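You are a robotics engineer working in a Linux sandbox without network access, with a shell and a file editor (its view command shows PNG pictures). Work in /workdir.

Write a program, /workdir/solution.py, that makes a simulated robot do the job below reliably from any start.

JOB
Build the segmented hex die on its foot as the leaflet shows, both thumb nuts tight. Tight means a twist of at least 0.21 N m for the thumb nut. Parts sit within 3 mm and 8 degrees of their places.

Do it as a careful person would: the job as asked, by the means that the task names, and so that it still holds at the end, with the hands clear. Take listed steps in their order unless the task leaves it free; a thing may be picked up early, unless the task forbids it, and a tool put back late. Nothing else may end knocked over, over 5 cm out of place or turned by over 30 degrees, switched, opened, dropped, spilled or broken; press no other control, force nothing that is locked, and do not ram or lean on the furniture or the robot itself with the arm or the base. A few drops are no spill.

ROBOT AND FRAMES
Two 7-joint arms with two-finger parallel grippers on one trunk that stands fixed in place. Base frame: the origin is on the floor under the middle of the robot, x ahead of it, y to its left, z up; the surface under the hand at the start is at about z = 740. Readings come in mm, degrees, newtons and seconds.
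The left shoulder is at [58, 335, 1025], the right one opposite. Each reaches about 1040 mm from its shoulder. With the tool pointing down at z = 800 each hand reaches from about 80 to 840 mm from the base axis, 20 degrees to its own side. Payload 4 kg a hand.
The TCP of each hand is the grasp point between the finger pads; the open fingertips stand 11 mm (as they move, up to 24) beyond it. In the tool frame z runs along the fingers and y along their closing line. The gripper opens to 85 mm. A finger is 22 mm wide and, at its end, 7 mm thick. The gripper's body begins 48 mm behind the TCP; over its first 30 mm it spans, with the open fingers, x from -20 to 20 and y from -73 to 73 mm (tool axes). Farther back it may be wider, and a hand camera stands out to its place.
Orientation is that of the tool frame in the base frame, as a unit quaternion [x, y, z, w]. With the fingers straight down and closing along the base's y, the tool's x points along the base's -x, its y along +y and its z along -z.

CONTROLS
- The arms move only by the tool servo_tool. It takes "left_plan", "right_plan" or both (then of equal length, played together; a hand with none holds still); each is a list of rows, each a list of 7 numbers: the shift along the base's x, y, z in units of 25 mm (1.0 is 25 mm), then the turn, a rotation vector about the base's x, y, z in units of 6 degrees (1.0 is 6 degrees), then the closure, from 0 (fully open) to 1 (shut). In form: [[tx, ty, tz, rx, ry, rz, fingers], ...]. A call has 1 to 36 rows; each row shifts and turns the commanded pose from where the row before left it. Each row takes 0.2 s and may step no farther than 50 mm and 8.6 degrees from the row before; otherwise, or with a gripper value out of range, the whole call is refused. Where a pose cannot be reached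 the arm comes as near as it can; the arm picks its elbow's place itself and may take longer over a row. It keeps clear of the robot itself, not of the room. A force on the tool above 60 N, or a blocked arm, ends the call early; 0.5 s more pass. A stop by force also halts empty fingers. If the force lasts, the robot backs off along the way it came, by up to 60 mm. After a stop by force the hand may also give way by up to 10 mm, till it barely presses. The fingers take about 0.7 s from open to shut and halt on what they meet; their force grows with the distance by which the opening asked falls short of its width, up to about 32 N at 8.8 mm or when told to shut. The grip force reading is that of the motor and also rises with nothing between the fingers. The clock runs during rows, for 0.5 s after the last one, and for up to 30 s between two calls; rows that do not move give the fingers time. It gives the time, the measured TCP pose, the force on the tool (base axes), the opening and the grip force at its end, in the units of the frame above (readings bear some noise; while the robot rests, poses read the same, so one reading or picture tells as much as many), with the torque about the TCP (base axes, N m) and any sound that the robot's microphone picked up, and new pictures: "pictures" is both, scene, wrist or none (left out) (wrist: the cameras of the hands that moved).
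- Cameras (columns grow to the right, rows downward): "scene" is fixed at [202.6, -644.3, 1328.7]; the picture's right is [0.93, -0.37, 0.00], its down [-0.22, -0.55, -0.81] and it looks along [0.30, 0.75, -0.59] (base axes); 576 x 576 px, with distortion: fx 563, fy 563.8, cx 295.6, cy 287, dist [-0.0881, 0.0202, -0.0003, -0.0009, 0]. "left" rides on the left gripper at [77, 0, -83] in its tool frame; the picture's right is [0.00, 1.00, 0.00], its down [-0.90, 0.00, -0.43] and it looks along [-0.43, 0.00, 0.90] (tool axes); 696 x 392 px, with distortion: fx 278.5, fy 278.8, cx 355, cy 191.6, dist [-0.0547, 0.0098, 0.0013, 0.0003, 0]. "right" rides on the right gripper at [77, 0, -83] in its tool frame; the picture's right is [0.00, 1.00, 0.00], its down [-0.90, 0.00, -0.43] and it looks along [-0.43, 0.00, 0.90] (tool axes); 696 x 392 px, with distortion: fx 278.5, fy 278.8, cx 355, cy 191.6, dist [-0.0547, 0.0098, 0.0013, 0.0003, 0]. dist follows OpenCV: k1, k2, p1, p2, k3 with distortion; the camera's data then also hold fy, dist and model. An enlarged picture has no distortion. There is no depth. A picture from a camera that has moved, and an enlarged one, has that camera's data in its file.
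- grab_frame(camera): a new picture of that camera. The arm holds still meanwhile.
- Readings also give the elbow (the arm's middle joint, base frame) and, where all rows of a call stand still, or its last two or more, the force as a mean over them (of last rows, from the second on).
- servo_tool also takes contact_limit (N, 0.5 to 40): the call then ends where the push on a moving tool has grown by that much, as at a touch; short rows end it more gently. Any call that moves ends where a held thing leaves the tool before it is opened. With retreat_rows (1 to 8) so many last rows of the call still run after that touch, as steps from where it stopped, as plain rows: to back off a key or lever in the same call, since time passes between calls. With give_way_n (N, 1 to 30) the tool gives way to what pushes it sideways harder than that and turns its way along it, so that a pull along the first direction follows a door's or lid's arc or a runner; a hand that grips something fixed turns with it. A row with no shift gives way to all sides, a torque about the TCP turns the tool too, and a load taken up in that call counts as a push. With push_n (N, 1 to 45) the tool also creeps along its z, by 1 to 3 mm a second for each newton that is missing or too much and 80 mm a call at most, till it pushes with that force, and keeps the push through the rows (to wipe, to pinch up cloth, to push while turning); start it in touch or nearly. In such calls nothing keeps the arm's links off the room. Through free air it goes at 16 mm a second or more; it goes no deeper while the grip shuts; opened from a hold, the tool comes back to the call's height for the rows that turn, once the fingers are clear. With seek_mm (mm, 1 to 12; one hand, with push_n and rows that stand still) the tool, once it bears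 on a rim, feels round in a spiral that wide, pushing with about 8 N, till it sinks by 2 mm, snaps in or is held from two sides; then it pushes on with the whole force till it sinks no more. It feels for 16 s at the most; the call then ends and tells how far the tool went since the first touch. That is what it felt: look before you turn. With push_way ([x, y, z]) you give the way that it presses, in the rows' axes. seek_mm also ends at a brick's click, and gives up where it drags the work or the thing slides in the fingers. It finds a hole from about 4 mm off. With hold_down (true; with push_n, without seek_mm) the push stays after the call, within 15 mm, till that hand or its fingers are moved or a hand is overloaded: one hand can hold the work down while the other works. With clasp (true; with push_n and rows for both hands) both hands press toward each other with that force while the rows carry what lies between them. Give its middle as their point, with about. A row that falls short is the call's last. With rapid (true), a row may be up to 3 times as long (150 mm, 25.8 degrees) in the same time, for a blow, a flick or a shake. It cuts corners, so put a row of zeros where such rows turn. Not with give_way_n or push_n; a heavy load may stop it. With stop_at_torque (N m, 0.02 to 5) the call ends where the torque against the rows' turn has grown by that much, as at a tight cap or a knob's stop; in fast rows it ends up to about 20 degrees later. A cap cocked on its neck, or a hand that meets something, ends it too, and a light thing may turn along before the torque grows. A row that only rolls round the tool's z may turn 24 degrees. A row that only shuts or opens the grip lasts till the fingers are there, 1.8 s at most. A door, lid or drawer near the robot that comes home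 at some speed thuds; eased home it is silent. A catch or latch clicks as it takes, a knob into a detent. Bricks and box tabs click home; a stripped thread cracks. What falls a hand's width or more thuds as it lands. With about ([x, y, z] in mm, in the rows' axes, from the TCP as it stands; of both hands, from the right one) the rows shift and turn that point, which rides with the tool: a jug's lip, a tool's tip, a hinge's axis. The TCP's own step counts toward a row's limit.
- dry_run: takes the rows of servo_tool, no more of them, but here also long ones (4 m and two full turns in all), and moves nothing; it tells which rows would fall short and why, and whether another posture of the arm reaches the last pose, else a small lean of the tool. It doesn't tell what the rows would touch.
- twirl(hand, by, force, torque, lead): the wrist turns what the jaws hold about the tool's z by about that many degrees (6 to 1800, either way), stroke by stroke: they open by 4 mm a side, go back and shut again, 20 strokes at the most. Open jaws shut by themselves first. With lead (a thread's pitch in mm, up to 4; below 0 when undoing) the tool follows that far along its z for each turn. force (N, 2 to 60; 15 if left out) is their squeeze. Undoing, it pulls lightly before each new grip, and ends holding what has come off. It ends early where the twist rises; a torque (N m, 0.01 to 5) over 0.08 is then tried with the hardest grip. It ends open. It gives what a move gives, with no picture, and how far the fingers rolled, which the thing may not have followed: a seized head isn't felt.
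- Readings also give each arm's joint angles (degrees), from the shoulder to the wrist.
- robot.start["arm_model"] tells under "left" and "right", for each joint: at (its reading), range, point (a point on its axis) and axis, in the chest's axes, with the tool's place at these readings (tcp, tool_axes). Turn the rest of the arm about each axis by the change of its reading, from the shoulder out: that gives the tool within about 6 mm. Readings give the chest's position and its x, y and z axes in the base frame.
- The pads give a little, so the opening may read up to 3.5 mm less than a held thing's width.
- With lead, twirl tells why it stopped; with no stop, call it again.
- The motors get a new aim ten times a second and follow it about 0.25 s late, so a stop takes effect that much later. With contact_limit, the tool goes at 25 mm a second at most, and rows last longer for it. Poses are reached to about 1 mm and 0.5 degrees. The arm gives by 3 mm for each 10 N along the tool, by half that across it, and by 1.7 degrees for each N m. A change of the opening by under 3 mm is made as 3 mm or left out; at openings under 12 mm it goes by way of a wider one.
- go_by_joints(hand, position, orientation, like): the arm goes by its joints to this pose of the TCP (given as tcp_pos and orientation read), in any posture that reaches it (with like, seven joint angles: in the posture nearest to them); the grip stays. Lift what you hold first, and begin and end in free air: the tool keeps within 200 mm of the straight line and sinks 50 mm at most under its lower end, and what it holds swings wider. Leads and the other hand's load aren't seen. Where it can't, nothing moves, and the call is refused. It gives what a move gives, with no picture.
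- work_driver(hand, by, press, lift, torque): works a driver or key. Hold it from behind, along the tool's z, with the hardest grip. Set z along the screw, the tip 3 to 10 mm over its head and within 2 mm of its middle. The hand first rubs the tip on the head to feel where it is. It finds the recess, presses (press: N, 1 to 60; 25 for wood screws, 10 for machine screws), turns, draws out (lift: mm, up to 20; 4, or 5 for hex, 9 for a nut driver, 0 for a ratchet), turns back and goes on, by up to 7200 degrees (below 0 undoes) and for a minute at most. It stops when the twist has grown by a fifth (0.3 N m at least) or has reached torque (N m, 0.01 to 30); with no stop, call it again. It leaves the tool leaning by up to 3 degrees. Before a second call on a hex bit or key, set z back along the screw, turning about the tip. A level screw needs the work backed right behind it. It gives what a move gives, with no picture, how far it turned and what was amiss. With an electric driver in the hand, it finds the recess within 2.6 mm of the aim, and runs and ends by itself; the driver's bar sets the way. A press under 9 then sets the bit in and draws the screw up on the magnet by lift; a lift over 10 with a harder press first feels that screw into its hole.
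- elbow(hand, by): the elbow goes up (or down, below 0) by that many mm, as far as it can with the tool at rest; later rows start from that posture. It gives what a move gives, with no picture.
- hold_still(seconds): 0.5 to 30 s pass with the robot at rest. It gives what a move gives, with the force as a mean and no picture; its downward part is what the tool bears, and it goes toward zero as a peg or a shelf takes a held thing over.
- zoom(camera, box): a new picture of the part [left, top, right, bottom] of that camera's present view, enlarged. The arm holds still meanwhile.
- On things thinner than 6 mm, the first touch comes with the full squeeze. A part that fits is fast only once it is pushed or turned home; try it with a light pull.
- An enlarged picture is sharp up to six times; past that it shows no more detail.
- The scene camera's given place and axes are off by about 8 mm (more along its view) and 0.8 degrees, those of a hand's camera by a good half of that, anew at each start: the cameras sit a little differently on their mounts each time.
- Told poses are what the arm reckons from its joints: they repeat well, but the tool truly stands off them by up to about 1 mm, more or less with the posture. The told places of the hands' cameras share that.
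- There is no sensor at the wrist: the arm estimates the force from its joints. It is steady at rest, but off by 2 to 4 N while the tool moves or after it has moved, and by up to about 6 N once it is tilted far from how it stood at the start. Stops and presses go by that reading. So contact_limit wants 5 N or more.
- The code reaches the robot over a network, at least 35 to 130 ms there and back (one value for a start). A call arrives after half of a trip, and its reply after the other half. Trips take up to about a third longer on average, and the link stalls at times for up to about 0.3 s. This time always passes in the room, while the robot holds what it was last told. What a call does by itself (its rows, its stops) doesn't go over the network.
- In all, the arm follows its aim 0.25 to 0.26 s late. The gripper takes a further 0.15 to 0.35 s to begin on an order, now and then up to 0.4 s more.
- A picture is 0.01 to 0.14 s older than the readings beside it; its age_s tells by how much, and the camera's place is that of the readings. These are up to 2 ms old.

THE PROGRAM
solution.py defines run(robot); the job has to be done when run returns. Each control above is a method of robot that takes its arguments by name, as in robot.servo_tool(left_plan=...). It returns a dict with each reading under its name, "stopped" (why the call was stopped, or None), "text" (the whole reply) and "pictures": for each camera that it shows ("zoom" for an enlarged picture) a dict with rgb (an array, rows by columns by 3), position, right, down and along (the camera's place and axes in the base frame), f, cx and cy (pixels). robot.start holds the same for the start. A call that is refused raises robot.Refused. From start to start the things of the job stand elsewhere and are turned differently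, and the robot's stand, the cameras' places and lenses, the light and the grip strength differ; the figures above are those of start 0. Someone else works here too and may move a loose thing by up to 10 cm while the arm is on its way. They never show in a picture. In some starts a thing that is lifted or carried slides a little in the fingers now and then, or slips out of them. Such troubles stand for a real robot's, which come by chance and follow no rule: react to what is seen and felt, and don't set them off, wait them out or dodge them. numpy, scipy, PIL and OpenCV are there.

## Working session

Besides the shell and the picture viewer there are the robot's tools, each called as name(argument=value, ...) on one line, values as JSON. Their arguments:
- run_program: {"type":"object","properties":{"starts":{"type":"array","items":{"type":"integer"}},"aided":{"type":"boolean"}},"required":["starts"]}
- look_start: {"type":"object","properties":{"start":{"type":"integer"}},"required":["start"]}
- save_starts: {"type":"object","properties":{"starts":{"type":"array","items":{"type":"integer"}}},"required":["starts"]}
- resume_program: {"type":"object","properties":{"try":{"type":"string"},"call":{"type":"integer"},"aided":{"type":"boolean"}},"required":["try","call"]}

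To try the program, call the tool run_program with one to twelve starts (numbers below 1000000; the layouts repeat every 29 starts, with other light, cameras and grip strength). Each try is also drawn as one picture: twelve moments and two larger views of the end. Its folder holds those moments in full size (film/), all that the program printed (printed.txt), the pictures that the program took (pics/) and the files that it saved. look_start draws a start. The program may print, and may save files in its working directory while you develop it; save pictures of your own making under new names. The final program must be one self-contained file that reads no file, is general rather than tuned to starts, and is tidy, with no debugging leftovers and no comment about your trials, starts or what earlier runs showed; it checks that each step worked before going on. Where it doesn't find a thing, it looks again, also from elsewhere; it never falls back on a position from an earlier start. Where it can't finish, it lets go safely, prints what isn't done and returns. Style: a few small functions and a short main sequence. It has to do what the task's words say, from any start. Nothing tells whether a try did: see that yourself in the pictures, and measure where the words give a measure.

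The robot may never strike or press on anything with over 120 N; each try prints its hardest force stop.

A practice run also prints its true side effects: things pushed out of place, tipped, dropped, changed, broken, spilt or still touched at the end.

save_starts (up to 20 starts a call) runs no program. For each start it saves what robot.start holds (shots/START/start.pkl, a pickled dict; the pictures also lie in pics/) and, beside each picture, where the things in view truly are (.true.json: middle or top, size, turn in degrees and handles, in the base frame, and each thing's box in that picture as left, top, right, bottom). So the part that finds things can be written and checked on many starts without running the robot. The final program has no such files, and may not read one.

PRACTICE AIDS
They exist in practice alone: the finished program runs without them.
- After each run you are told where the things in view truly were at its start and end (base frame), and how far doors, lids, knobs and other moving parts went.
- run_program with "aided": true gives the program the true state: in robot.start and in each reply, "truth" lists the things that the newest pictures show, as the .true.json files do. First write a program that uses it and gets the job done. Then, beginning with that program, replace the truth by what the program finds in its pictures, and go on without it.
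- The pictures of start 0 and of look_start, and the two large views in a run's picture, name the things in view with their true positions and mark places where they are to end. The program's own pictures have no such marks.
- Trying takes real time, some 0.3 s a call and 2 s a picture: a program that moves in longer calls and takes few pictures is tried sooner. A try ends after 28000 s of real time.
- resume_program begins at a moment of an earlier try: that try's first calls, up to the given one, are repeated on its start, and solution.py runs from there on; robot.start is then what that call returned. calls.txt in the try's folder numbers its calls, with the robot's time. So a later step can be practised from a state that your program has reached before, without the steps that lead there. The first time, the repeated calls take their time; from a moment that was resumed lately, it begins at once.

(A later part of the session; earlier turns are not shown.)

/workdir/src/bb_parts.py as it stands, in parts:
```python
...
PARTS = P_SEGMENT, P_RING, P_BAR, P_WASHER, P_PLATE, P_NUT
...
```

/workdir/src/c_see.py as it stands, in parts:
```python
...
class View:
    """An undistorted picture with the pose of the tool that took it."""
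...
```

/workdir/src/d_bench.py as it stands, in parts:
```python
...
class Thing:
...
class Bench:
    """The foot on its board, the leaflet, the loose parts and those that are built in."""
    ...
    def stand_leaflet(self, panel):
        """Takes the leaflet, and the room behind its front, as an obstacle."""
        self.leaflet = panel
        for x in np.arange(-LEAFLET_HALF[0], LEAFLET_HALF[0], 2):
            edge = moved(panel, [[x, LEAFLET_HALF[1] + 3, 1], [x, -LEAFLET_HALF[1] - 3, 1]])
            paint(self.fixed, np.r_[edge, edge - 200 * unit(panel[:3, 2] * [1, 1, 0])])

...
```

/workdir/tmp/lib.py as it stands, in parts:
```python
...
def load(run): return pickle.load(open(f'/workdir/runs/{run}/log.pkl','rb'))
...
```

run_program(starts=[11,13])

```text
start 11: the program ran to its end; ended at 1728 s after 479 calls; force stops 0; side effects: none; picture: runs/008_start11/film.png
truly, at the start (base frame, mm): carbide segment middle [596.0, -63.0, 770.0], turned 128.0 degrees; carbide segment middle [571.0, -217.0, 770.0], turned -15.0 degrees; carbide segment middle [611.0, -130.0, 770.0], turned -96.0 degrees; carbide segment middle [652.0, 166.0, 770.0], turned 98.0 degrees; carbide segment middle [684.0, 67.0, 770.0], turned -17.0 degrees; carbide segment middle [434.0, 2.0, 770.0], turned -158.0 degrees; stress ring middle [435.0, 128.0, 765.0], turned 171.0 degrees; hexagon setting bar middle [669.0, -82.0, 782.0], turned 97.0 degrees; face washer middle [554.0, 199.0, 756.0], turned -38.0 degrees; clamp plate middle [643.0, 260.0, 764.0], turned -90.0 degrees; thumb nut middle [534.0, -56.0, 760.0], turned 178.0 degrees; thumb nut middle [629.0, 121.0, 760.0], turned 77.0 degrees; die foot middle [555.0, 60.0, 794.0], turned -90.0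 degrees; hex die board middle [555.0, 60.0, 750.0], turned -90.0 degrees
truly, at the end (base frame, mm): carbide segment middle [555.0, 78.0, 786.0], turned 89.0 degrees; carbide segment middle [540.0, 51.0, 786.0], turned -151.0 degrees; carbide segment middle [540.0, 69.0, 786.0], turned 149.0 degrees; carbide segment middle [555.0, 43.0, 786.0], turned -90.0 degrees; carbide segment middle [570.0, 69.0, 786.0], turned 29.0 degrees; carbide segment middle [570.0, 52.0, 786.0], turned -31.0 degrees; stress ring middle [555.0, 60.0, 789.0], turned 172.0 degrees; hexagon setting bar middle [555.0, 60.0, 806.0], turned 89.0 degrees; face washer middle [555.0, 60.0, 808.0], turned -51.0 degrees; clamp plate middle [555.0, 61.0, 818.0], turned -90.0 degrees; thumb nut middle [555.0, 110.0, 830.0], turned 172.0 degrees; thumb nut middle [555.0, 10.0, 830.0], turned 32.0 degrees; cloth middle [676.0, -620.0, 761.0], its own corners [[586.0, -705.0, 750.0], [586.0, -599.0, 747.0], [754.0, -614.0, 741.0], [688.0, -723.0, 746.0]], 23% lying open
, 0.14]
left_finger_gap: 41.9
left_finger_force: 0.0
left_joint angles: [18.6, 51.9, -31.3, 67.7, 27.0, 68.2, 101.4]
left_elbow: [373.8, 230.8, 1286.8]
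right_tcp_pos: [379.9, -599.9, 1079.7]
right_orientation: [0.499, 0.866, 0.002, 0.0]
right_contact_force: [-1.0, -0.5, 1.2]
right_mean force: [-1.09, -0.63, 1.29]
right_torque: [0.13, -0.31, 0.02]
right_finger_gap: 85.1
right_finger_force: 0.0
right_joint angles: [-66.9, 18.5, -37.3, 82.0, 11.0, 83.3, 149.8]
right_elbow: [104.9, -452.0, 1425.0]
chest position: [-0.2, -0.0, 1024.7]
chest axes: [[1.0, 0.0, 0.0], [0.0, 1.0, 0.0], [0.0, 0.0, 1.0]]
fingers rolled: 414.0
strokes: 7
[470] twirl [-0.23 -0.91 28.09] clock: 1639.8
left_tcp_pos: [554.0, 10.4, 858.3]
left_orientation: [-0.205, 0.979, 0.008, 0.006]
left_contact_force: [2.0, -1.2, -0.8]
left_mean force: [2.1, -1.17, -0.83]
left_torque: [0.22, 0.1, 0.25]
left_finger_gap: 41.9
left_finger_force: 0.0
left_joint angles: [18.3, 51.6, -32.0, 68.8, 28.0, 67.4, 105.0]
left_elbow: [373.1, 232.8, 1288.8]
right_tcp_pos: [379.9, -599.9, 1079.8]
right_orientation: [0.499, 0.866, 0.002, 0.0]
right_contact_force: [-0.7, -1.6, 0.6]
right_mean force: [-0.79, -1.7, 0.67]
right_torque: [0.47, -0.2, -0.11]
right_finger_gap: 85.1
right_finger_force: 0.1
right_joint angles: [-66.8, 18.5, -37.3, 82.0, 11.0, 83.3, 149.8]
right_elbow: [104.9, -452.0, 1425.0]
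chest position: [-0.2, -0.0, 1024.7]
chest axes: [[1.0, 0.0, 0.0], [0.0, 1.0, 0.0], [0.0, 0.0, 1.0]]
fingers rolled: 545.0
strokes: 7
[471] twirl [ 1.17 -2.21 34.19] clock: 1703.8
left_tcp_pos: [555.4, 9.1, 864.4]
left_orientation: [0.824, -0.566, -0.003, -0.01]
left_contact_force: [1.4, 0.1, -1.0]
left_mean force: [1.38, 0.01, -1.05]
left_torque: [0.04, 0.02, 0.29]
left_finger_gap: 41.9
left_finger_force: 0.0
left_joint angles: [27.8, 48.0, -11.6, 68.3, 10.8, 65.0, 28.7]
left_elbow: [338.0, 189.8, 1308.0]
right_tcp_pos: [379.9, -599.9, 1079.8]
right_orientation: [0.499, 0.866, 0.002, 0.0]
right_contact_force: [-1.0, -0.8, 0.9]
right_mean force: [-1.08, -0.65, 0.91]
right_torque: [0.25, -0.36, -0.2]
right_finger_gap: 85.1
right_finger_force: 0.2
right_joint angles: [-66.8, 18.5, -37.2, 82.0, 10.9, 83.3, 149.8]
right_elbow: [104.9, -452.0, 1425.0]
chest position: [-0.2, -0.0, 1024.7]
chest axes: [[1.0, 0.0, 0.0], [0.0, 1.0, 0.0], [0.0, 0.0, 1.0]]
fingers rolled: 440.0
strokes: 5
stopped: it turns too hard, or the strokes slip, at about 0.13 N m
[478] sits thumb nut 0.61 [-0.55  0.13 -0.2 ] 1.28
end real 3424 cpu 86 calls 479

start 13: the program ran to its end; ended at 782 s after 318 calls; force stops 0; side effects: none; picture: runs/008_start13/film.png
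truly, at the start (base frame, mm): carbide segment middle [574.0, -81.0, 770.0], turned 174.0 degrees; carbide segment middle [556.0, -257.0, 770.0], turned 32.0 degrees; carbide segment middle [402.0, -189.0, 770.0], turned -179.0 degrees; carbide segment middle [358.0, -341.0, 758.0], turned -30.0 degrees; carbide segment middle [490.0, -270.0, 770.0], turned -59.0 degrees; carbide segment middle [538.0, -105.0, 770.0], turned -156.0 degrees; stress ring middle [380.0, 95.0, 765.0], turned -90.0 degrees; hexagon setting bar middle [409.0, -279.0, 782.0], turned -60.0 degrees; face washer middle [452.0, 133.0, 756.0], turned 96.0 degrees; clamp plate middle [543.0, 160.0, 764.0], turned -90.0 degrees; thumb nut middle [565.0, -209.0, 760.0], turned -38.0 degrees; thumb nut middle [333.0, -20.0, 760.0], turned -138.0 degrees; die foot middle [455.0, -40.0, 794.0], turned -90.0 degrees; hex die board middle [455.0, -40.0, 750.0], turned -90.0 degrees; hex die leaflet middle [749.0, 59.0, 873.0], turned -87.0 degrees
truly, at the end (base frame, mm): carbide segment middle [455.0, -57.0, 786.0], turned -90.0 degrees; carbide segment middle [556.0, -257.0, 770.0], turned 32.0 degrees; carbide segment middle [562.0, -60.0, 770.0], turned -90.0 degrees; carbide segment middle [358.0, -341.0, 758.0], turned -30.0 degrees; carbide segment middle [490.0, -270.0, 770.0], turned -59.0 degrees; carbide segment middle [528.0, -139.0, 770.0], turned -91.0 degrees; stress ring middle [380.0, 95.0, 765.0], turned -90.0 degrees; hexagon setting bar middle [409.0, -279.0, 782.0], turned -60.0 degrees; face washer middle [452.0, 133.0, 756.0], turned 96.0 degrees; clamp plate middle [543.0, 160.0, 764.0], turned -90.0 degrees; thumb nut middle [565.0, -209.0, 760.0], turned -38.0 degrees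; thumb nut middle [333.0, -20.0, 760.0], turned -138.0 degrees; cloth middle [576.0, -720.0, 761.0], its own corners [[486.0, -805.0, 750.0], [486.0, -699.0, 747.0], [654.0, -714.0, 741.0], [588.0, -823.0, 746.0]], 23% lying open
load 0.72 [ 0.08  0.07 -0.07] [-0.16  0.1  -0.14] (84.09 70.84 71.73 71.34)
[132] foot [0.12 0.14 0.02] (606.45 0.64)
[136] lowered segment [-0.07 -2.91 36.84] 6.43
[138] load 0.70 [ 0.03  0.01 -0.07] [0.01 0.01 0.05] (79.25 10.63 13.08 10.58)
[138] foot [-0.29  0.13  0.06] (592.33 0.63)
[142] lowered segment [-0.08 -3.18 36.57] 6.50
[144] load 0.73 [-0.01  0.    0.04] [-0.03  0.01 -0.08] (86.03 72.59 72.67 73.25)
[144] foot [0.38 0.09 0.06] (599.72 0.63)
[147] lowered segment [ 0.25 -2.86 36.52] 6.46
Trying again: the segment does not go into its place.
[153] load 0.77 [-0.39 -0.06  0.51] [ 0.15 -0.09  0.17] (93.01 80.27 80.20 80.19)
== call 180 step 0 clock 432.7 real 612 cpu 104
[185] close segment 0.64 [ 401.39 -188.66  770.18] [-0. -0. -1.] (right 0.51 () False)
[188] last look (68.68 0.64) [-0.04  0.42 -0.02]
[195] load 0.65 [-0.17 -0.19  0.06] [-0.06 -0.3  -0.06] (71.25 62.13 62.13 62.18)
[200] load 0.71 [ 0.35  0.15 -0.64] [-0.04 -0.12 -0.48] (82.69 69.53 70.03 70.68)
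[200] foot [-0.07 -0.03 -0.01] (606.46 0.64)
[204] lowered segment [ 0.46 -2.38 36.69] 6.16
[206] load 0.73 [ 0.04 -0.01 -0.03] [0.01 0.08 0.04] (85.57 72.88 44.00 72.21)
[206] foot [-0.04  0.07  0.06] (590.56 0.63)
[210] lowered segment [-1.07 -2.88 36.25] 6.18
[212] load 0.71 [ 0.06  0.06 -0.13] [-0.11 -0.06 -0.01] (82.70 4.93 3.44 12.23)
[212] foot [-0.26 -0.12  0.05] (597.82 0.63)
[216] lowered segment [-0.94 -2.9  36.5 ] 6.32
Trying again: the segment does not go into its place.
[222] load 0.73 [-0.16 -0.05  0.06] [ 0.17 -0.31  0.18] (84.85 73.93 73.02 72.80)
== call 249 step 0 clock 595.5 real 836 cpu 145
[254] close segment 0.67 [ 454.52 -160.28  770.18] [-0. -0. -1.] (right 0.35 () False)
[258] last look (89.04 0.76) [0.25 0.36 0.08]
[265] load 0.76 [ 0.24  0.09 -0.81] [-0.45 -0.57  0.14] (88.45 73.79 73.92 45.96)
[270] load 0.75 [-0.27  0.02  0.58] [ 0.01  0.3  -0.19] (87.68 7.85 7.84 8.65)
[270] foot [0.24 0.11 0.1 ] (583.43 0.64)
[274] lowered segment [-0.14 -2.95 36.03] 5.81
[276] load 0.74 [-0.08 -0.01  0.08] [ 0.02 -0.12 -0.12] (85.83 7.89 7.19 6.18)
[276] foot [ 0.55 -0.04  0.01] (617.38 0.66)
[280] lowered segment [ 0.14 -2.61 36.04] 5.72
[282] load 0.75 [ 0.06 -0.   -0.12] [ 0.04 -0.12  0.1 ] (87.22 21.08 20.58 21.03)
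[282] foot [0.17 0.01 0.06] (560.06 0.61)
[285] lowered segment [ 0.35 -2.39 36.01] 5.84
Trying again: the segment does not go into its place.
[290] load 0.76 [ 0.08 -0.02 -0.15] [0.06 0.01 0.19] (88.08 74.68 74.30 74.95)
end real 1052 cpu 173 calls 318
```

```bash
cd /workdir; grep -v -E '^(left_|right_|chest)' runs/008_start11/printed.txt | cut -c1-170 | head -150; grep -A1 -E 'twirl' runs/008_start11/trace.txt | cut -c1-330; head -22 runs/008_start13/printed.txt | cut -c1-150
```

```text
== call 57 step 0 clock 163.4 real 240 cpu 42
[61] close hex bar 0.83 [668.98 -80.62 782.38] [ 0. -0. -1.] None
[61] close segment 0.74 [ 611.1  -128.7   770.38] [ 0.  0. -1.] (right 0.27 () False)
[64] last look (95.75 0.80) [ 0.07 -0.19  0.04]
[71] load 0.80 [ 0.03  0.02 -0.1 ] [ 0.12 -0.27 -0.21] (96.98 83.75 3.46 83.62)
Trying again: the segment has left the fingers.
== call 93 step 0 clock 270.7 real 383 cpu 67
[97] close thumb nut 0.54 [628.67 122.31 760.38] [ 0. -0. -1.] None
[97] close segment 0.68 [651.74 166.79 770.38] [-0.  0. -1.] (left 0.67 () False)
[100] last look (89.53 0.76) [-0.05 -0.46 -0.  ]
[107] load 0.78 [-0.12  0.03 -0.58] [ 0.27 -0.    0.26] (92.61 79.78 48.02 79.60)
[111] load 0.75 [-0.03 -0.03  0.18] [ 0.13  0.22 -0.42] (87.07 51.84 51.68 51.83)
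[111] foot [ 0.24 -0.06  0.19] (636.10 0.65)
[117] lowered segment [0.03 0.26 6.92] 6.38
[124] sits segment 0.78 [-0.56 -0.06 -0.3 ] 0.67
== call 124 step 1 clock 348.1 real 465 cpu 69
[128] close segment 0.76 [433.79   3.49 770.38] [-0.  0. -1.] (left 0.55 () False)
[131] last look (95.54 0.80) [ 0.08 -0.16  0.03]
[138] load 0.82 [ 0.29 -0.2  -0.52] [ 1.   -0.17 -0.21] (102.78 89.19 89.06 89.22)
[143] load 0.72 [ 0.25 -0.06 -0.3 ] [ 0.12 -0.    0.23] (84.15 45.50 45.64 45.35)
[143] foot [ 0.21 -0.15  0.02] (524.02 0.67)
[149] lowered segment [-0.2   0.06  6.42] 6.10
[156] sits segment 0.70 [ 0.02  0.22 -0.21] 1.07
== call 156 step 2 clock 398.5 real 536 cpu 70
[160] close segment 0.78 [684.13  68.57 770.38] [ 0.  0. -1.] (left 0.46 () False)
[163] last look (99.90 0.82) [ 0.19 -0.53  0.09]
[170] load 0.83 [ 0.15 -0.07 -0.59] [ 0.52 -0.26 -0.61] (106.46 90.88 90.46 90.77)
[174] load 0.78 [-0.12  0.01  0.21] [-0.04  0.13 -0.09] (98.55 82.57 82.72 55.13)
[174] foot [ 0.01 -0.28  0.06] (486.43 0.68)
[180] lowered segment [-0.1  -0.1   5.32] 5.35
[187] sits segment 0.76 [-0.21  0.22 -0.23] 0.86
== call 187 step 3 clock 446.7 real 599 cpu 71
[192] close segment 0.70 [596.11 -61.16 770.38] [-0.  0. -1.] (right 0.33 () False)
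[195] last look (79.98 0.71) [-0.04 -0.34 -0.03]
[202] load 0.79 [-0.19 -0.05 -0.1 ] [ 0.05 -0.16 -0.54] (93.95 80.90 81.77 79.94)
[207] load 0.76 [ 0.06 -0.03 -0.06] [ 0.01 -0.04  0.22] (88.68 74.39 73.46 -2.14)
[207] foot [-0.01 -0.07 -0.05] (506.03 0.62)
[213] lowered segment [0.08 0.17 6.21] 6.34
[220] sits segment 0.75 [0.15 0.17 0.58] 1.69
== call 220 step 4 clock 500.3 real 667 cpu 73
[224] close hex bar 0.76 [669.24 -80.63 782.38] [ 0. -0. -1.] None
[224] close segment 0.78 [ 612.1  -128.95  770.38] [ 0.  0. -1.] (right 0.81 () False)
[227] last look (94.78 0.79) [ 0.05 -0.41  0.05]
[234] load 0.81 [-0.15  0.22 -0.13] [-0.72 -0.53  0.04] (97.12 84.24 84.47 84.45)
[239] load 0.68 [-0.4  -0.07  0.79] [-0.09  0.22  0.29] (74.74 35.67 63.06 35.47)
[239] foot [-0.14 -0.23 -0.05] (385.78 0.69)
[245] lowered segment [ 0.35 -0.82  5.38] 5.11
[252] sits segment 0.74 [ 0.27  0.72 -0.18] 0.83
== call 252 step 5 clock 559.3 real 740 cpu 74
[256] close segment 0.77 [ 571.63 -215.67  770.38] [ 0. -0. -1.] (right 0.71 () False)
[259] last look (86.42 0.75) [ 0.07 -0.37  0.  ]
[266] load 0.78 [-0.01  0.27  0.12] [-0.79  0.06 -0.32] (94.34 80.15 80.31 80.26)
[271] load 0.76 [ 0.05 -0.02 -0.26] [-0.1  -0.11  0.01] (91.69 79.80 79.77 79.83)
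[271] foot [ 0.1 -0.3  0. ] (386.25 0.70)
[277] lowered segment [ 0.03 -0.2   4.74] 5.42
[284] sits segment 0.72 [-0.05 -0.44  0.01] 2.31
== call 284 step 6 clock 612.5 real 808 cpu 75
[289] close stress ring 0.72 [434.82 129.69 765.38] [-0.  0. -1.] (left 0.33 () False)
[292] last look (424.20 0.75) [ 0.2  -0.43  0.02]
[299] load 0.75 [ 0.26  0.08 -0.22] [-0.01 -0.02 -0.09] (437.98 44.08 83.92 2.91)
[304] load 0.73 [ 0.01 -0.   -0.04] [ 0.06  0.02 -0.03] (422.23 43.29 75.97 3.65)
[304] foot [ 0.21 -0.27  0.03] (185.48 0.58)
[308] lowered stress ring [-0.22  0.12  0.63] 0
[315] sits stress ring 0.69 [-0.41  0.16 -0.04] 0.46
== call 315 step 7 clock 667.6 real 881 cpu 78
[320] close hex bar 0.80 [669.2  -80.38 782.38] [ 0. -0. -1.] (right 0.24 () False)
[323] last look (103.71 0.70) [0.29 0.03 0.21]
[330] load 0.82 [-0.43  0.03 -0.37] [-0.18 -0.52  0.05] (129.30 111.76 111.75 37.22)
[334] load 0.77 [-0.05 -0.02  0.17] [ 0.03  0.13 -0.  ] (118.10 102.53 23.10 102.69)
[334] foot [ 0.26 -0.13 -0.03] (163.81 0.53)
[338] lowered hex bar [-0.38  0.08  0.43] 0
[345] sits hex bar 0.76 [-0.45 -0.11  0.26] 0.68
== call 345 step 8 clock 726.0 real 956 cpu 79
[350] close washer 0.63 [553.58 200.48 756.88] [-0. -0. -1.] (left 0.22 () False)
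[353] last look (277.44 0.77) [ 0.17 -0.33  0.39]
[360] load 0.74 [ 0.49  0.08 -0.49] [-0.07 -0.52  0.06] (278.88 243.88 243.81 243.53)
[365] load 0.72 [-0.01 -0.01 -0.02] [ 0.14 -0.08 -0.06] (268.83 234.07 234.17 234.14)
[365] foot [-0.01 -0.24  0.02] (181.06 0.57)
[369] lowered washer [ 0.64 -0.34  0.69] 0
[376] sits washer 0.57 [0.35 0.16 0.4 ] 0.95
== call 376 step 9 clock 778.0 real 1028 cpu 80
[380] close clamp plate 0.62 [642.47 261.24 764.91] [ 0.  0. -1.] (left 0.29 () False)
[383] last look (324.93 0.57) [ 0.14 -0.28  0.34]
[390] load 0.64 [ 0.16  0.09 -0.73] [-0.08 -0.06 -0.1 ] (422.23 289.48 -56.45 366.72)
[395] load 0.63 [-0.04 -0.03  0.15] [-0.03 -0.15  0.02] (409.54 355.76 356.08 355.66)
[395] foot [ 0.03 -0.37  0.02] (191.44 0.55)
[399] lowered clamp plate [0.19 0.22 0.79] 0
[406] sits clamp plate 0.73 [-0.15  0.52  0.54] 0.79
== call 406 step 10 clock 823.9 real 1090 cpu 82
[410] close thumb nut 0.59 [533.99 -54.32 760.38] [-0.  0. -1.] (left 0.21 () False)
[413] last look (93.83 0.59) [ 0.06 -0.15  0.2 ]
[420] load 0.66 [ 0.48  0.09 -0.71] [ 0.07 -0.78  0.09] (116.90 101.46 101.22 101.21)
[425] load 0.60 [-0.12  0.01  0.27] [0.19 0.25 0.07] (97.60 85.29 83.78 83.71)
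[425] foot [ 0.02 -0.24 -0.01] (106.51 0.71)
[429] lowered thumb nut [ 0.27 -0.38  8.14] 14
[430] twirl [-0.24 -0.57 24.03] clock: 914.6
fingers rolled: 850.0
strokes: 6
[431] twirl [ 0.26 -0.27 21.43] clock: 974.7
fingers rolled: 720.0
strokes: 5
[432] twirl [ 0.26 -0.17 18.43] clock: 1044.4
fingers rolled: 654.0
strokes: 6
[433] twirl [ 0.96 -0.47 18.53] clock: 1114.4
fingers rolled: 790.0
strokes: 5
[434] twirl [ 0.76 -0.27 18.53] clock: 1176.7
fingers rolled: 540.0
strokes: 6
[435] twirl [-0.04  0.63 18.63] clock: 1243.5
fingers rolled: 367.0
strokes: 7
stopped: the twist at the wrist rose to the torque asked for
[442] sits thumb nut 0.61 [ 0.2   0.26 -0.02] 0.67
== call 442 step 11 clock 1255.6 real 2233 cpu 84
[446] close thumb nut 0.59 [628.87 122.48 760.38] [ 0. -0. -1.] (left 0.19 () False)
[449] last look (87.22 0.57) [ 0.01 -0.28  0.12]
[456] load 0.64 [ 0.39  0.11 -0.51] [-0.1  -0.74  0.05] (113.89 96.26 5.43 96.49)
[461] load 0.68 [ 0.25 -0.04  1.91] [0.26 0.57 0.03] (124.02 107.62 107.72 107.85)
[461] foot [-0.03  0.21  0.04] (234.06 0.58)
[465] lowered thumb nut [ 0.05 -0.57  8.18] 14
[466] twirl [-0.03 -0.21 28.39] clock: 1347.2
fingers rolled: 900.0
strokes: 6
[467] twirl [ 0.37 -0.41 26.59] clock: 1419.8
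fingers rolled: 890.0
strokes: 6
[468] twirl [ 0.07 -0.81 27.09] clock: 1500.1
fingers rolled: 603.0
strokes: 8
[469] twirl [ 0.37 -0.61 27.69] clock: 1563.3
fingers rolled: 414.0
strokes: 7
[470] twirl [-0.23 -0.91 28.09] clock: 1639.8
fingers rolled: 545.0
strokes: 7
[471] twirl [ 1.17 -2.21 34.19] clock: 1703.8
fingers rolled: 440.0
strokes: 5
stopped: it turns too hard, or the strokes slip, at about 0.13 N m
[478] sits thumb nut 0.61 [-0.55  0.13 -0.2 ] 1.28
end real 3424 cpu 86 calls 479
430 twirl l rows1 d[0 0 0] c0.00 {'by': 1800, 'force': 15, 'torque': 0.3, 'lead': 1.25} -> [554.0, 110.3, 854.2] F[0.6, -0.9, -1.3] gap41.6 
      fingers rolled: 850.0 | strokes: 6
431 twirl l rows1 d[0 0 0] c0.00 {'by': 1800, 'force': 15, 'torque': 0.3, 'lead': 1.25} -> [554.5, 110.6, 851.6] F[0.6, -0.5, -1.0] gap41.9 
      fingers rolled: 720.0 | strokes: 5
432 twirl l rows1 d[0 0 0] c0.00 {'by': 1800, 'force': 15, 'torque': 0.3, 'lead': 1.25} -> [554.5, 110.7, 848.6] F[0.1, -1.2, 0.2] gap41.9 
      fingers rolled: 654.0 | strokes: 6
433 twirl l rows1 d[0 0 0] c0.00 {'by': 1800, 'force': 15, 'torque': 0.3, 'lead': 1.25} -> [555.2, 110.4, 848.7] F[-1.0, -1.1, 0.0] gap41.6 
      fingers rolled: 790.0 | strokes: 5
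434 twirl l rows1 d[0 0 0] c0.00 {'by': 1800, 'force': 15, 'torque': 0.3, 'lead': 1.25} -> [555.0, 110.6, 848.7] F[-0.2, -1.6, -0.2] gap41.6 
      fingers rolled: 540.0 | strokes: 6
435 twirl l rows1 d[0 0 0] c0.00 {'by': 1800, 'force': 15, 'torque': 0.3, 'lead': 1.25} -> [554.2, 111.5, 848.8] F[0.2, -0.9, -1.1] gap41.9 the twist at the wrist rose to the torque asked for
      fingers rolled: 367.0 | strokes: 7 | stopped: the twist at the wrist rose to the torque asked for
--
466 twirl l rows1 d[0 0 0] c0.00 {'by': 1800, 'force': 15, 'torque': 0.3, 'lead': 1.25} -> [554.2, 11.1, 858.6] F[1.1, -0.8, -0.9] gap41.9 
      fingers rolled: 900.0 | strokes: 6
467 twirl l rows1 d[0 0 0] c0.00 {'by': 1800, 'force': 15, 'torque': 0.3, 'lead': 1.25} -> [554.6, 10.9, 856.8] F[0.9, -0.7, -1.1] gap41.9 
      fingers rolled: 890.0 | strokes: 6
468 twirl l rows1 d[0 0 0] c0.00 {'by': 1800, 'force': 15, 'torque': 0.3, 'lead': 1.25} -> [554.3, 10.5, 857.3] F[0.6, -0.1, -0.5] gap41.9 
      fingers rolled: 603.0 | strokes: 8
469 twirl l rows1 d[0 0 0] c0.00 {'by': 1800, 'force': 15, 'torque': 0.3, 'lead': 1.25} -> [554.6, 10.7, 857.9] F[0.9, -0.7, -0.2] gap41.9 
      fingers rolled: 414.0 | strokes: 7
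470 twirl l rows1 d[0 0 0] c0.00 {'by': 1800, 'force': 15, 'torque': 0.3, 'lead': 1.25} -> [554.0, 10.4, 858.3] F[2.0, -1.2, -0.8] gap41.9 
      fingers rolled: 545.0 | strokes: 7
471 twirl l rows1 d[0 0 0] c0.00 {'by': 1800, 'force': 15, 'torque': 0.3, 'lead': 1.25} -> [555.4, 9.1, 864.4] F[1.4, 0.1, -1.0] gap41.9 it turns too hard, or the strokes slip, at about 0.13 N m
      fingers rolled: 440.0 | strokes: 5 | stopped: it turns too hard, or the strokes slip, at about 0.13 N m
== call 61 step 0 clock 158.2 real 237 cpu 42
[65] close segment 0.65 [573.05 -80.16 770.18] [ 0. -0. -1.] (right 0.45 () False)
[68] last look (54.86 0.56) [0.09 0.42 0.09]
[75] load 0.69 [ 0.36 -0.04 -0.34] [-0.41  0.02 -0.51] (78.90 66.50 66.21 67.17)
[79] load 0.72 [-0.05  0.09 -0.15] [ 0.   -0.33 -0.15] (83.16 0.45 0.31 -0.19)
[79] foot [-0.06  0.14  0.1 ] (618.25 0.64)
[85] lowered segment [ 0.29 -0.06  6.  ] 5.77
[92] sits segment 0.67 [ 0.12 -2.53  0.9 ] 9.13
Trying again: the segment does not sit in its place.
== call 112 step 0 clock 283.6 real 405 cpu 70
[117] close segment 0.68 [ 537.17 -104.34  770.18] [-0. -0. -1.] (right 0.32 () False)
[120] last look (77.04 0.69) [-0.19  0.31 -0.03]
[127] load 0.71 [ 0.13 -0.07 -0.58] [-0.08 -0.54 -0.42] (82.97 69.32 69.22 69.16)
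[132] load 0.72 [ 0.08  0.07 -0.07] [-0.16  0.1  -0.14] (84.09 70.84 71.73 71.34)
[132] foot [0.12 0.14 0.02] (606.45 0.64)
[136] lowered segment [-0.07 -2.91 36.84] 6.43
[138] load 0.70 [ 0.03  0.01 -0.07] [0.01 0.01 0.05] (79.25 10.63 13.08 10.58)
[138] foot [-0.29  0.13  0.06] (592.33 0.63)
[142] lowered segment [-0.08 -3.18 36.57] 6.50
[144] load 0.73 [-0.01  0.    0.04] [-0.03  0.01 -0.08] (86.03 72.59 72.67 73.25)
[144] foot [0.38 0.09 0.06] (599.72 0.63)
[147] lowered segment [ 0.25 -2.86 36.52] 6.46
```

```bash
cd /workdir; cat >> tmp/lib.py <<'EOF'
def views_of(run):
    out={}
    for e in load(run):
        if e['tag']=='view': out[e['call']]=e
    return out
def getview(run,e):
    rgb=cv2.imread(f"/workdir/runs/{run}/pics/{PICNO(run,e['call']):03d}_zoom.png")[...,::-1].copy()
    return View(dict(rgb=rgb,f=e['f'],cx=e['c'][0],cy=e['c'][1]),e['tool'],e['mount'],e['gap'])
def PICNO(run,call): return call
def state(run,call=None):
    st=[e for e in load(run) if e['tag']=='state' and (call is None or e['call']<=call)][-1]; b=Bench(st['foot'])
    if st['leaflet'] is not None: b.stand_leaflet(st['leaflet'])
    b.loose=[Thing(PARTS[k],*r) for k,*r in st['loose']]; b.built={s:Thing(PARTS[k],*r) for s,(k,*r) in st['built'].items()}
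    return b
def note(*a,**k): pass
EOF
ls runs/008_start13/pics | grep png | tr '\n' ' ' | cut -c1-900; echo; grep zoom runs/008_start13/calls.txt | cut -d' ' -f1 | tr '\n' ' '; echo; sed -n 1,75p runs/008_start13/trace.txt | cut -c1-220
```

```text
000_left.png 000_right.png 000_scene.png 001_zoom.png 005_zoom.png 008_zoom.png 011_zoom.png 013_zoom.png 016_zoom.png 019_zoom.png 022_zoom.png 031_zoom.png 034_zoom.png 037_zoom.png 039_zoom.png 042_zoom.png 045_zoom.png 048_zoom.png 056_zoom.png 057_zoom.png 060_zoom.png 061_zoom.png 064_zoom.png 065_zoom.png 070_zoom.png 071_zoom.png 074_zoom.png 075_zoom.png 078_zoom.png 079_zoom.png 080_zoom.png 083_zoom.png 085_zoom.png 089_zoom.png 096_zoom.png 101_zoom.png 113_zoom.png 115_zoom.png 118_zoom.png 119_zoom.png 121_zoom.png 122_zoom.png 125_zoom.png 126_zoom.png 130_zoom.png 131_zoom.png 133_zoom.png 134_zoom.png 137_zoom.png 138_zoom.png 139_zoom.png 143_zoom.png 145_zoom.png 148_zoom.png 156_zoom.png 161_zoom.png 167_zoom.png 174_zoom.png 183_zoom.png 193_zoom.png 194_zoom.png 197_zoom.png 198_zoom.png 200_zoom.png 201_zoom.png 205_zoom.png 206_zoom.png 208_zoom.png 209_zoom.png 2

1 4 6 8 10 12 14 16 23 25 27 29 31 33 35 42 43 45 46 48 49 53 54 56 57 59 60 61 63 65 68 75 79 90 92 94 95 97 98 100 101 104 105 107 108 110 111 112 115 117 120 127 132 138 144 153 162 163 165 166 168 169 172 173 175 176 178 179 180 183 185 188 195 200 206 212 222 231 232 234 235 237 238 241 242 244 245 247 248 249 252 254 258 265 270 276 282 290 299 300 302 303 305 306 309 310 312 313 315 316 317 
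2 go_by_joints l rows1 d[0 0 0] c0.00 {'position': [380.0, 600.0, 1080.0]} -> [380.1, 600.3, 1080.2] F[-0.8, -0.8, -0.7] gap85.0 
3 go_by_joints r rows1 d[0 0 0] c0.00 {'position': [453.29947816716435, -137.0161817886354, 1002.1560898112739]} -> [453.6, -137.3, 1002.5] F[-0.7, 1.3, 1.9] gap85.0 
5 go_by_joints r rows1 d[0 0 0] c0.00 {'position': [453.29947816716435, 42.9838182113646, 1002.1560898112739]} -> [452.8, 43.5, 1001.8] F[-1.2, 0.8, 2.3] gap85.0 
7 go_by_joints r rows1 d[0 0 0] c0.00 {'position': [453.29947816716435, 42.9838182113646, 1002.1560898112739]} -> [453.1, 43.3, 1001.9] F[1.6, -1.0, 0.7] gap85.0 
9 go_by_joints r rows1 d[0 0 0] c0.00 {'position': [453.29947816716435, -137.0161817886354, 1002.1560898112739]} -> [453.2, -137.2, 1002.4] F[-0.5, 0.9, 1.0] gap85.0 
11 go_by_joints r rows1 d[0 0 0] c0.00 {'position': [453.29947816716435, -47.0161817886354, 897.1560898112739]} -> [453.3, -46.8, 897.0] F[-0.3, -0.3, 2.3] gap85.0 
13 go_by_joints r rows1 d[0 0 0] c0.00 {'position': [453.29947816716435, -47.0161817886354, 897.1560898112739]} -> [453.4, -46.5, 897.4] F[-0.4, 1.7, 0.3] gap85.0 
15 go_by_joints r rows1 d[0 0 0] c0.00 {'position': [453.29947816716435, -47.0161817886354, 897.1560898112739]} -> [453.1, -47.0, 897.5] F[2.1, 0.6, 1.6] gap85.0 
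17 servo_tool r rows1 d[0. 0. 0.] c1.00 {} -> [453.1, -47.0, 897.3] F[2.1, 0.6, 1.6] gap0.0 
      right joints allow a turn about the tool's z of: [350.0, -100.0]
18 servo_tool r rows3 d[  1.17   7.65 -71.92] c1.00 {} -> [454.5, -38.9, 824.7] F[0.2, -1.3, 1.3] gap0.0 
      right joints allow a turn about the tool's z of: [350.0, -100.0]
19 servo_tool r rows25 d[ -0.23  -0.45 -49.32] c1.00 {'contact_limit': 6} -> [454.6, -39.4, 800.1] F[0.1, 1.3, 3.0] gap0.0 stopped in row 15 (right hand): the force on the tool changed by as much as was asked; the comman
      right joints allow a turn about the tool's z of: [350.0, -100.0] | stopped in row 15 (right hand): the force on the tool changed by as much as was asked; the commanded pose now lies on the row's line, as far along 
20 servo_tool r rows5 d[ -0.33   0.05 100.28] c1.00 {} -> [454.1, -39.4, 900.8] F[0.8, 2.4, -1.1] gap0.0 
      right joints allow a turn about the tool's z of: [350.0, -100.0]
21 go_by_joints r rows1 d[0 0 0] c0.00 {'position': [380.0, -600.0, 1080.0]} -> [380.0, -599.5, 1080.0] F[2.9, -1.5, 0.9] gap0.0 
22 go_by_joints l rows1 d[0 0 0] c0.00 {'position': [454.26880829053647, 50.65322454850166, 996.1832192447006]} -> [454.3, 50.1, 996.0] F[-1.0, 0.6, -0.9] gap85.0 
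24 go_by_joints l rows1 d[0 0 0] c0.00 {'position': [454.26880829053647, -129.34677545149833, 996.1832192447006]} -> [454.0, -129.4, 996.1] F[-0.8, -0.5, -0.3] gap85.0 
26 go_by_joints l rows1 d[0 0 0] c0.00 {'position': [454.26880829053647, -129.34677545149833, 996.1832192447006]} -> [454.5, -129.7, 995.6] F[-2.6, -0.9, -1.6] gap85.0 
28 go_by_joints l rows1 d[0 0 0] c0.00 {'position': [454.26880829053647, 50.65322454850166, 996.1832192447006]} -> [454.4, 51.4, 996.3] F[-0.1, -0.7, -0.5] gap85.0 
30 go_by_joints l rows1 d[0 0 0] c0.00 {'position': [454.26880829053647, -39.34677545149834, 891.1832192447006]} -> [454.3, -39.2, 891.3] F[-0.8, 0.3, -0.2] gap85.0 
32 go_by_joints l rows1 d[0 0 0] c0.00 {'position': [454.26880829053647, -39.34677545149834, 891.1832192447006]} -> [454.2, -39.6, 891.7] F[-0.6, -1.0, -1.1] gap85.0 
34 go_by_joints l rows1 d[0 0 0] c0.00 {'position': [454.26880829053647, -39.34677545149834, 891.1832192447006]} -> [454.1, -38.9, 891.5] F[-1.1, 0.6, 0.0] gap85.0 
36 servo_tool l rows1 d[0. 0. 0.] c1.00 {} -> [454.1, -38.9, 891.5] F[-1.2, 0.6, 0.0] gap0.0 
      left joints allow a turn about the tool's z of: [100.0, -330.0]
37 servo_tool l rows3 d[  0.99  -0.67 -64.51] c1.00 {} -> [454.8, -40.2, 826.1] F[-0.2, 0.3, -1.9] gap0.0 
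      left joints allow a turn about the tool's z of: [100.0, -330.0]
38 servo_tool l rows25 d[  0.29   0.63 -49.11] c1.00 {'contact_limit': 6} -> [455.1, -40.1, 800.2] F[0.3, -0.9, -0.4] gap0.0 stopped in row 16 (left hand): the force on the tool changed by as much as was asked; the comma
      left joints allow a turn about the tool's z of: [100.0, -340.0] | stopped in row 16 (left hand): the force on the tool changed by as much as was asked; the commanded pose now lies on the row's line, as far along as
39 servo_tool l rows5 d[ -0.01   0.53 101.79] c1.00 {} -> [455.2, -39.4, 901.7] F[0.3, 0.5, -0.7] gap0.0 
      left joints allow a turn about the tool's z of: [100.0, -330.0]
40 servo_tool l rows1 d[0. 0. 0.] c0.00 {} -> [455.3, -39.2, 902.8] F[0.0, 0.9, -0.9] gap84.7 
      left joints allow a turn about the tool's z of: [100.0, -330.0]
41 go_by_joints l rows1 d[0 0 0] c0.00 {'position': [402.0900931853135, 10.43420873157256, 1116.2832192447004]} -> [401.7, 11.1, 1117.2] F[-0.8, -0.6, -2.2] gap84.7 
44 go_by_joints l rows1 d[0 0 0] c0.00 {'position': [402.0900931853135, 270.43420873157254, 1116.2832192447004]} -> [402.3, 270.8, 1116.3] F[-1.4, -1.0, -0.6] gap84.7 
47 go_by_joints l rows1 d[0 0 0] c0.00 {'position': [508.0900931853135, 160.43420873157257, 1116.2832192447004]} -> [508.1, 161.1, 1116.5] F[0.6, -0.5, 0.1] gap84.7 
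50 servo_tool r rows1 d[0. 0. 0.] c0.00 {} -> [379.9, -599.6, 1079.9] F[0.2, 0.5, 2.4] gap85.0 
      right joints allow a turn about the tool's z of: [340.0, -70.0]
51 go_by_joints l rows1 d[0 0 0] c0.00 {'position': [380.821284894777, 599.7809841830709, 1080.1]} -> [380.8, 599.8, 1080.4] F[-1.4, 0.0, -0.6] gap84.7 
52 go_by_joints r rows1 d[0 0 0] c0.00 {'position': [401.26880829053647, -89.34677545149833, 1116.1832192447005]} -> [401.2, -89.7, 1116.2] F[-1.5, 0.6, 1.3] gap85.0 
55 go_by_joints r rows1 d[0 0 0] c0.00 {'position': [401.26880829053647, -349.34677545149833, 1116.1832192447005]} -> [401.1, -349.7, 1116.1] F[-0.3, 1.2, 0.7] gap85.0 
58 go_by_joints r rows1 d[0 0 0] c0.00 {'position': [507.26880829053647, -239.34677545149833, 1116.1832192447005]} -> [506.9, -239.1, 1116.4] F[1.2, -0.2, 0.7] gap85.0 
62 go_by_joints r rows1 d[0 0 0] c0.00 {'position': [536.9527466410631, -104.85514624182511, 920.1832275390625]} -> [536.3, -104.4, 920.5] F[1.6, 0.4, 1.5] gap85.0 
64 go_by_joints r rows1 d[0 0 0] c0.00 {'position': [536.9527466410631, -104.85514624182511, 920.1832275390625]} -> [537.0, -104.6, 920.4] F[-0.6, 2.7, -0.1] gap85.0 
66 go_by_joints r rows1 d[0 0 0] c0.00 {'position': [573.1083659450256, -80.16311340894076, 852.3727048370863]} -> [573.1, -80.4, 852.0] F[-1.9, 1.3, 1.4] gap85.0 
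67 servo_tool r rows1 d[0. 0. 0.] c0.75 {} -> [573.0, -80.5, 852.1] F[-1.9, 1.3, 1.4] gap21.3 
      right joints allow a turn about the tool's z of: [270.0, -150.0]
69 servo_tool r rows2 d[  0.2    0.76 -12.73] c0.75 {} -> [573.4, -79.5, 839.0] F[0.5, 1.5, 2.3] gap21.3 
      right joints allow a turn about the tool's z of: [270.0, -150.0]
70 servo_tool r rows1 d[-0.2  -0.24  0.37] c0.75 {} -> [573.2, -79.6, 839.4] F[0.1, 1.4, 2.1] gap21.3 
      right joints allow a turn about the tool's z of: [270.0, -150.0]
71 servo_tool r rows1 d[ 0.   -0.14 -0.03] c0.75 {} -> [573.2, -79.7, 839.5] F[-0.7, 1.2, 2.1] gap21.3 
      right joints allow a turn about the tool's z of: [270.0, -150.0]
72 servo_tool r rows9 d[  0.    -0.04 -32.13] c0.75 {'contact_limit': 10} -> [573.1, -79.6, 807.3] F[0.4, 0.7, 1.1] gap21.3 
      right joints allow a turn about the tool's z of: [270.0, -150.0]
73 servo_tool r rows1 d[0. 0. 0.] c1.00 {} -> [573.3, -79.6, 807.6] F[0.5, 0.8, 1.4] gap13.6 
      right joints allow a turn about the tool's z of: [270.0, -150.0]
74 servo_tool r rows4 d[ 0.  0. 30.] c1.00 {} -> [572.8, -79.5, 838.1] F[0.2, -0.6, 0.1] gap13.6 
      right joints allow a turn about the tool's z of: [270.0, -150.0]
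76 servo_tool r rows2 d[ 0.  0. 35.] c1.00 {} -> [573.4, -80.3, 872.6] F[0.8, -2.0, -1.0] gap13.6 
      right joints allow a turn about the tool's z of: [270.0, -150.0]
77 go_by_joints r rows1 d[0 0 0] c0.00 {'position': [454.5231290082536, -59.281649638103325, 873.1]} -> [454.1, -59.5, 872.9] F[1.3, -0.8, 0.6] gap13.6 
78 servo_tool r rows1 d[ 0.42  0.22 -6.64] c1.00 {} -> [454.5, -59.1, 866.9] F[0.9, 0.4, 1.3] gap13.6 
      right joints allow a turn about the tool's z of: [360.0, -80.0]
80 servo_tool r rows1 d[ 0.12 -0.14 -0.7 ] c1.00 {} -> [454.8, -59.1, 865.5] F[-0.3, 0.3, 2.2] gap13.6 
      right joints allow a turn about the tool's z of: [360.0, -80.0]
81 servo_tool r rows1 d[-0.18 -0.14  0.7 ] c1.00 {} -> [454.8, -59.3, 866.4] F[-1.3, 1.6, 0.6] gap13.6 
      right joints allow a turn about the tool's z of: [360.0, -80.0]
82 servo_tool r rows1 d[-0.18  0.06 -0.2 ] c1.00 {} -> [454.9, -59.2, 866.0] F[-0.6, 1.7, 1.1] gap13.6 
      right joints allow a turn about the tool's z of: [360.0, -80.0]
83 servo_tool r rows9 d[ -0.28  -0.04 -33.3 ] c1.00 {'contact_limit': 8} -> [455.1, -59.4, 832.9] F[-0.4, 1.4, 1.6] gap13.6 
      right joints allow a turn about the tool's z of: [360.0, -80.0]
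84 servo_tool r rows4 d[-0.49  3.16 -0.2 ] c1.00 {'contact_limit': 8} -> [454.2, -56.2, 833.2] F[0.3, 1.5, 0.7] gap13.6 
      right joints allow a turn about the tool's z of: [360.0, -80.0]
```

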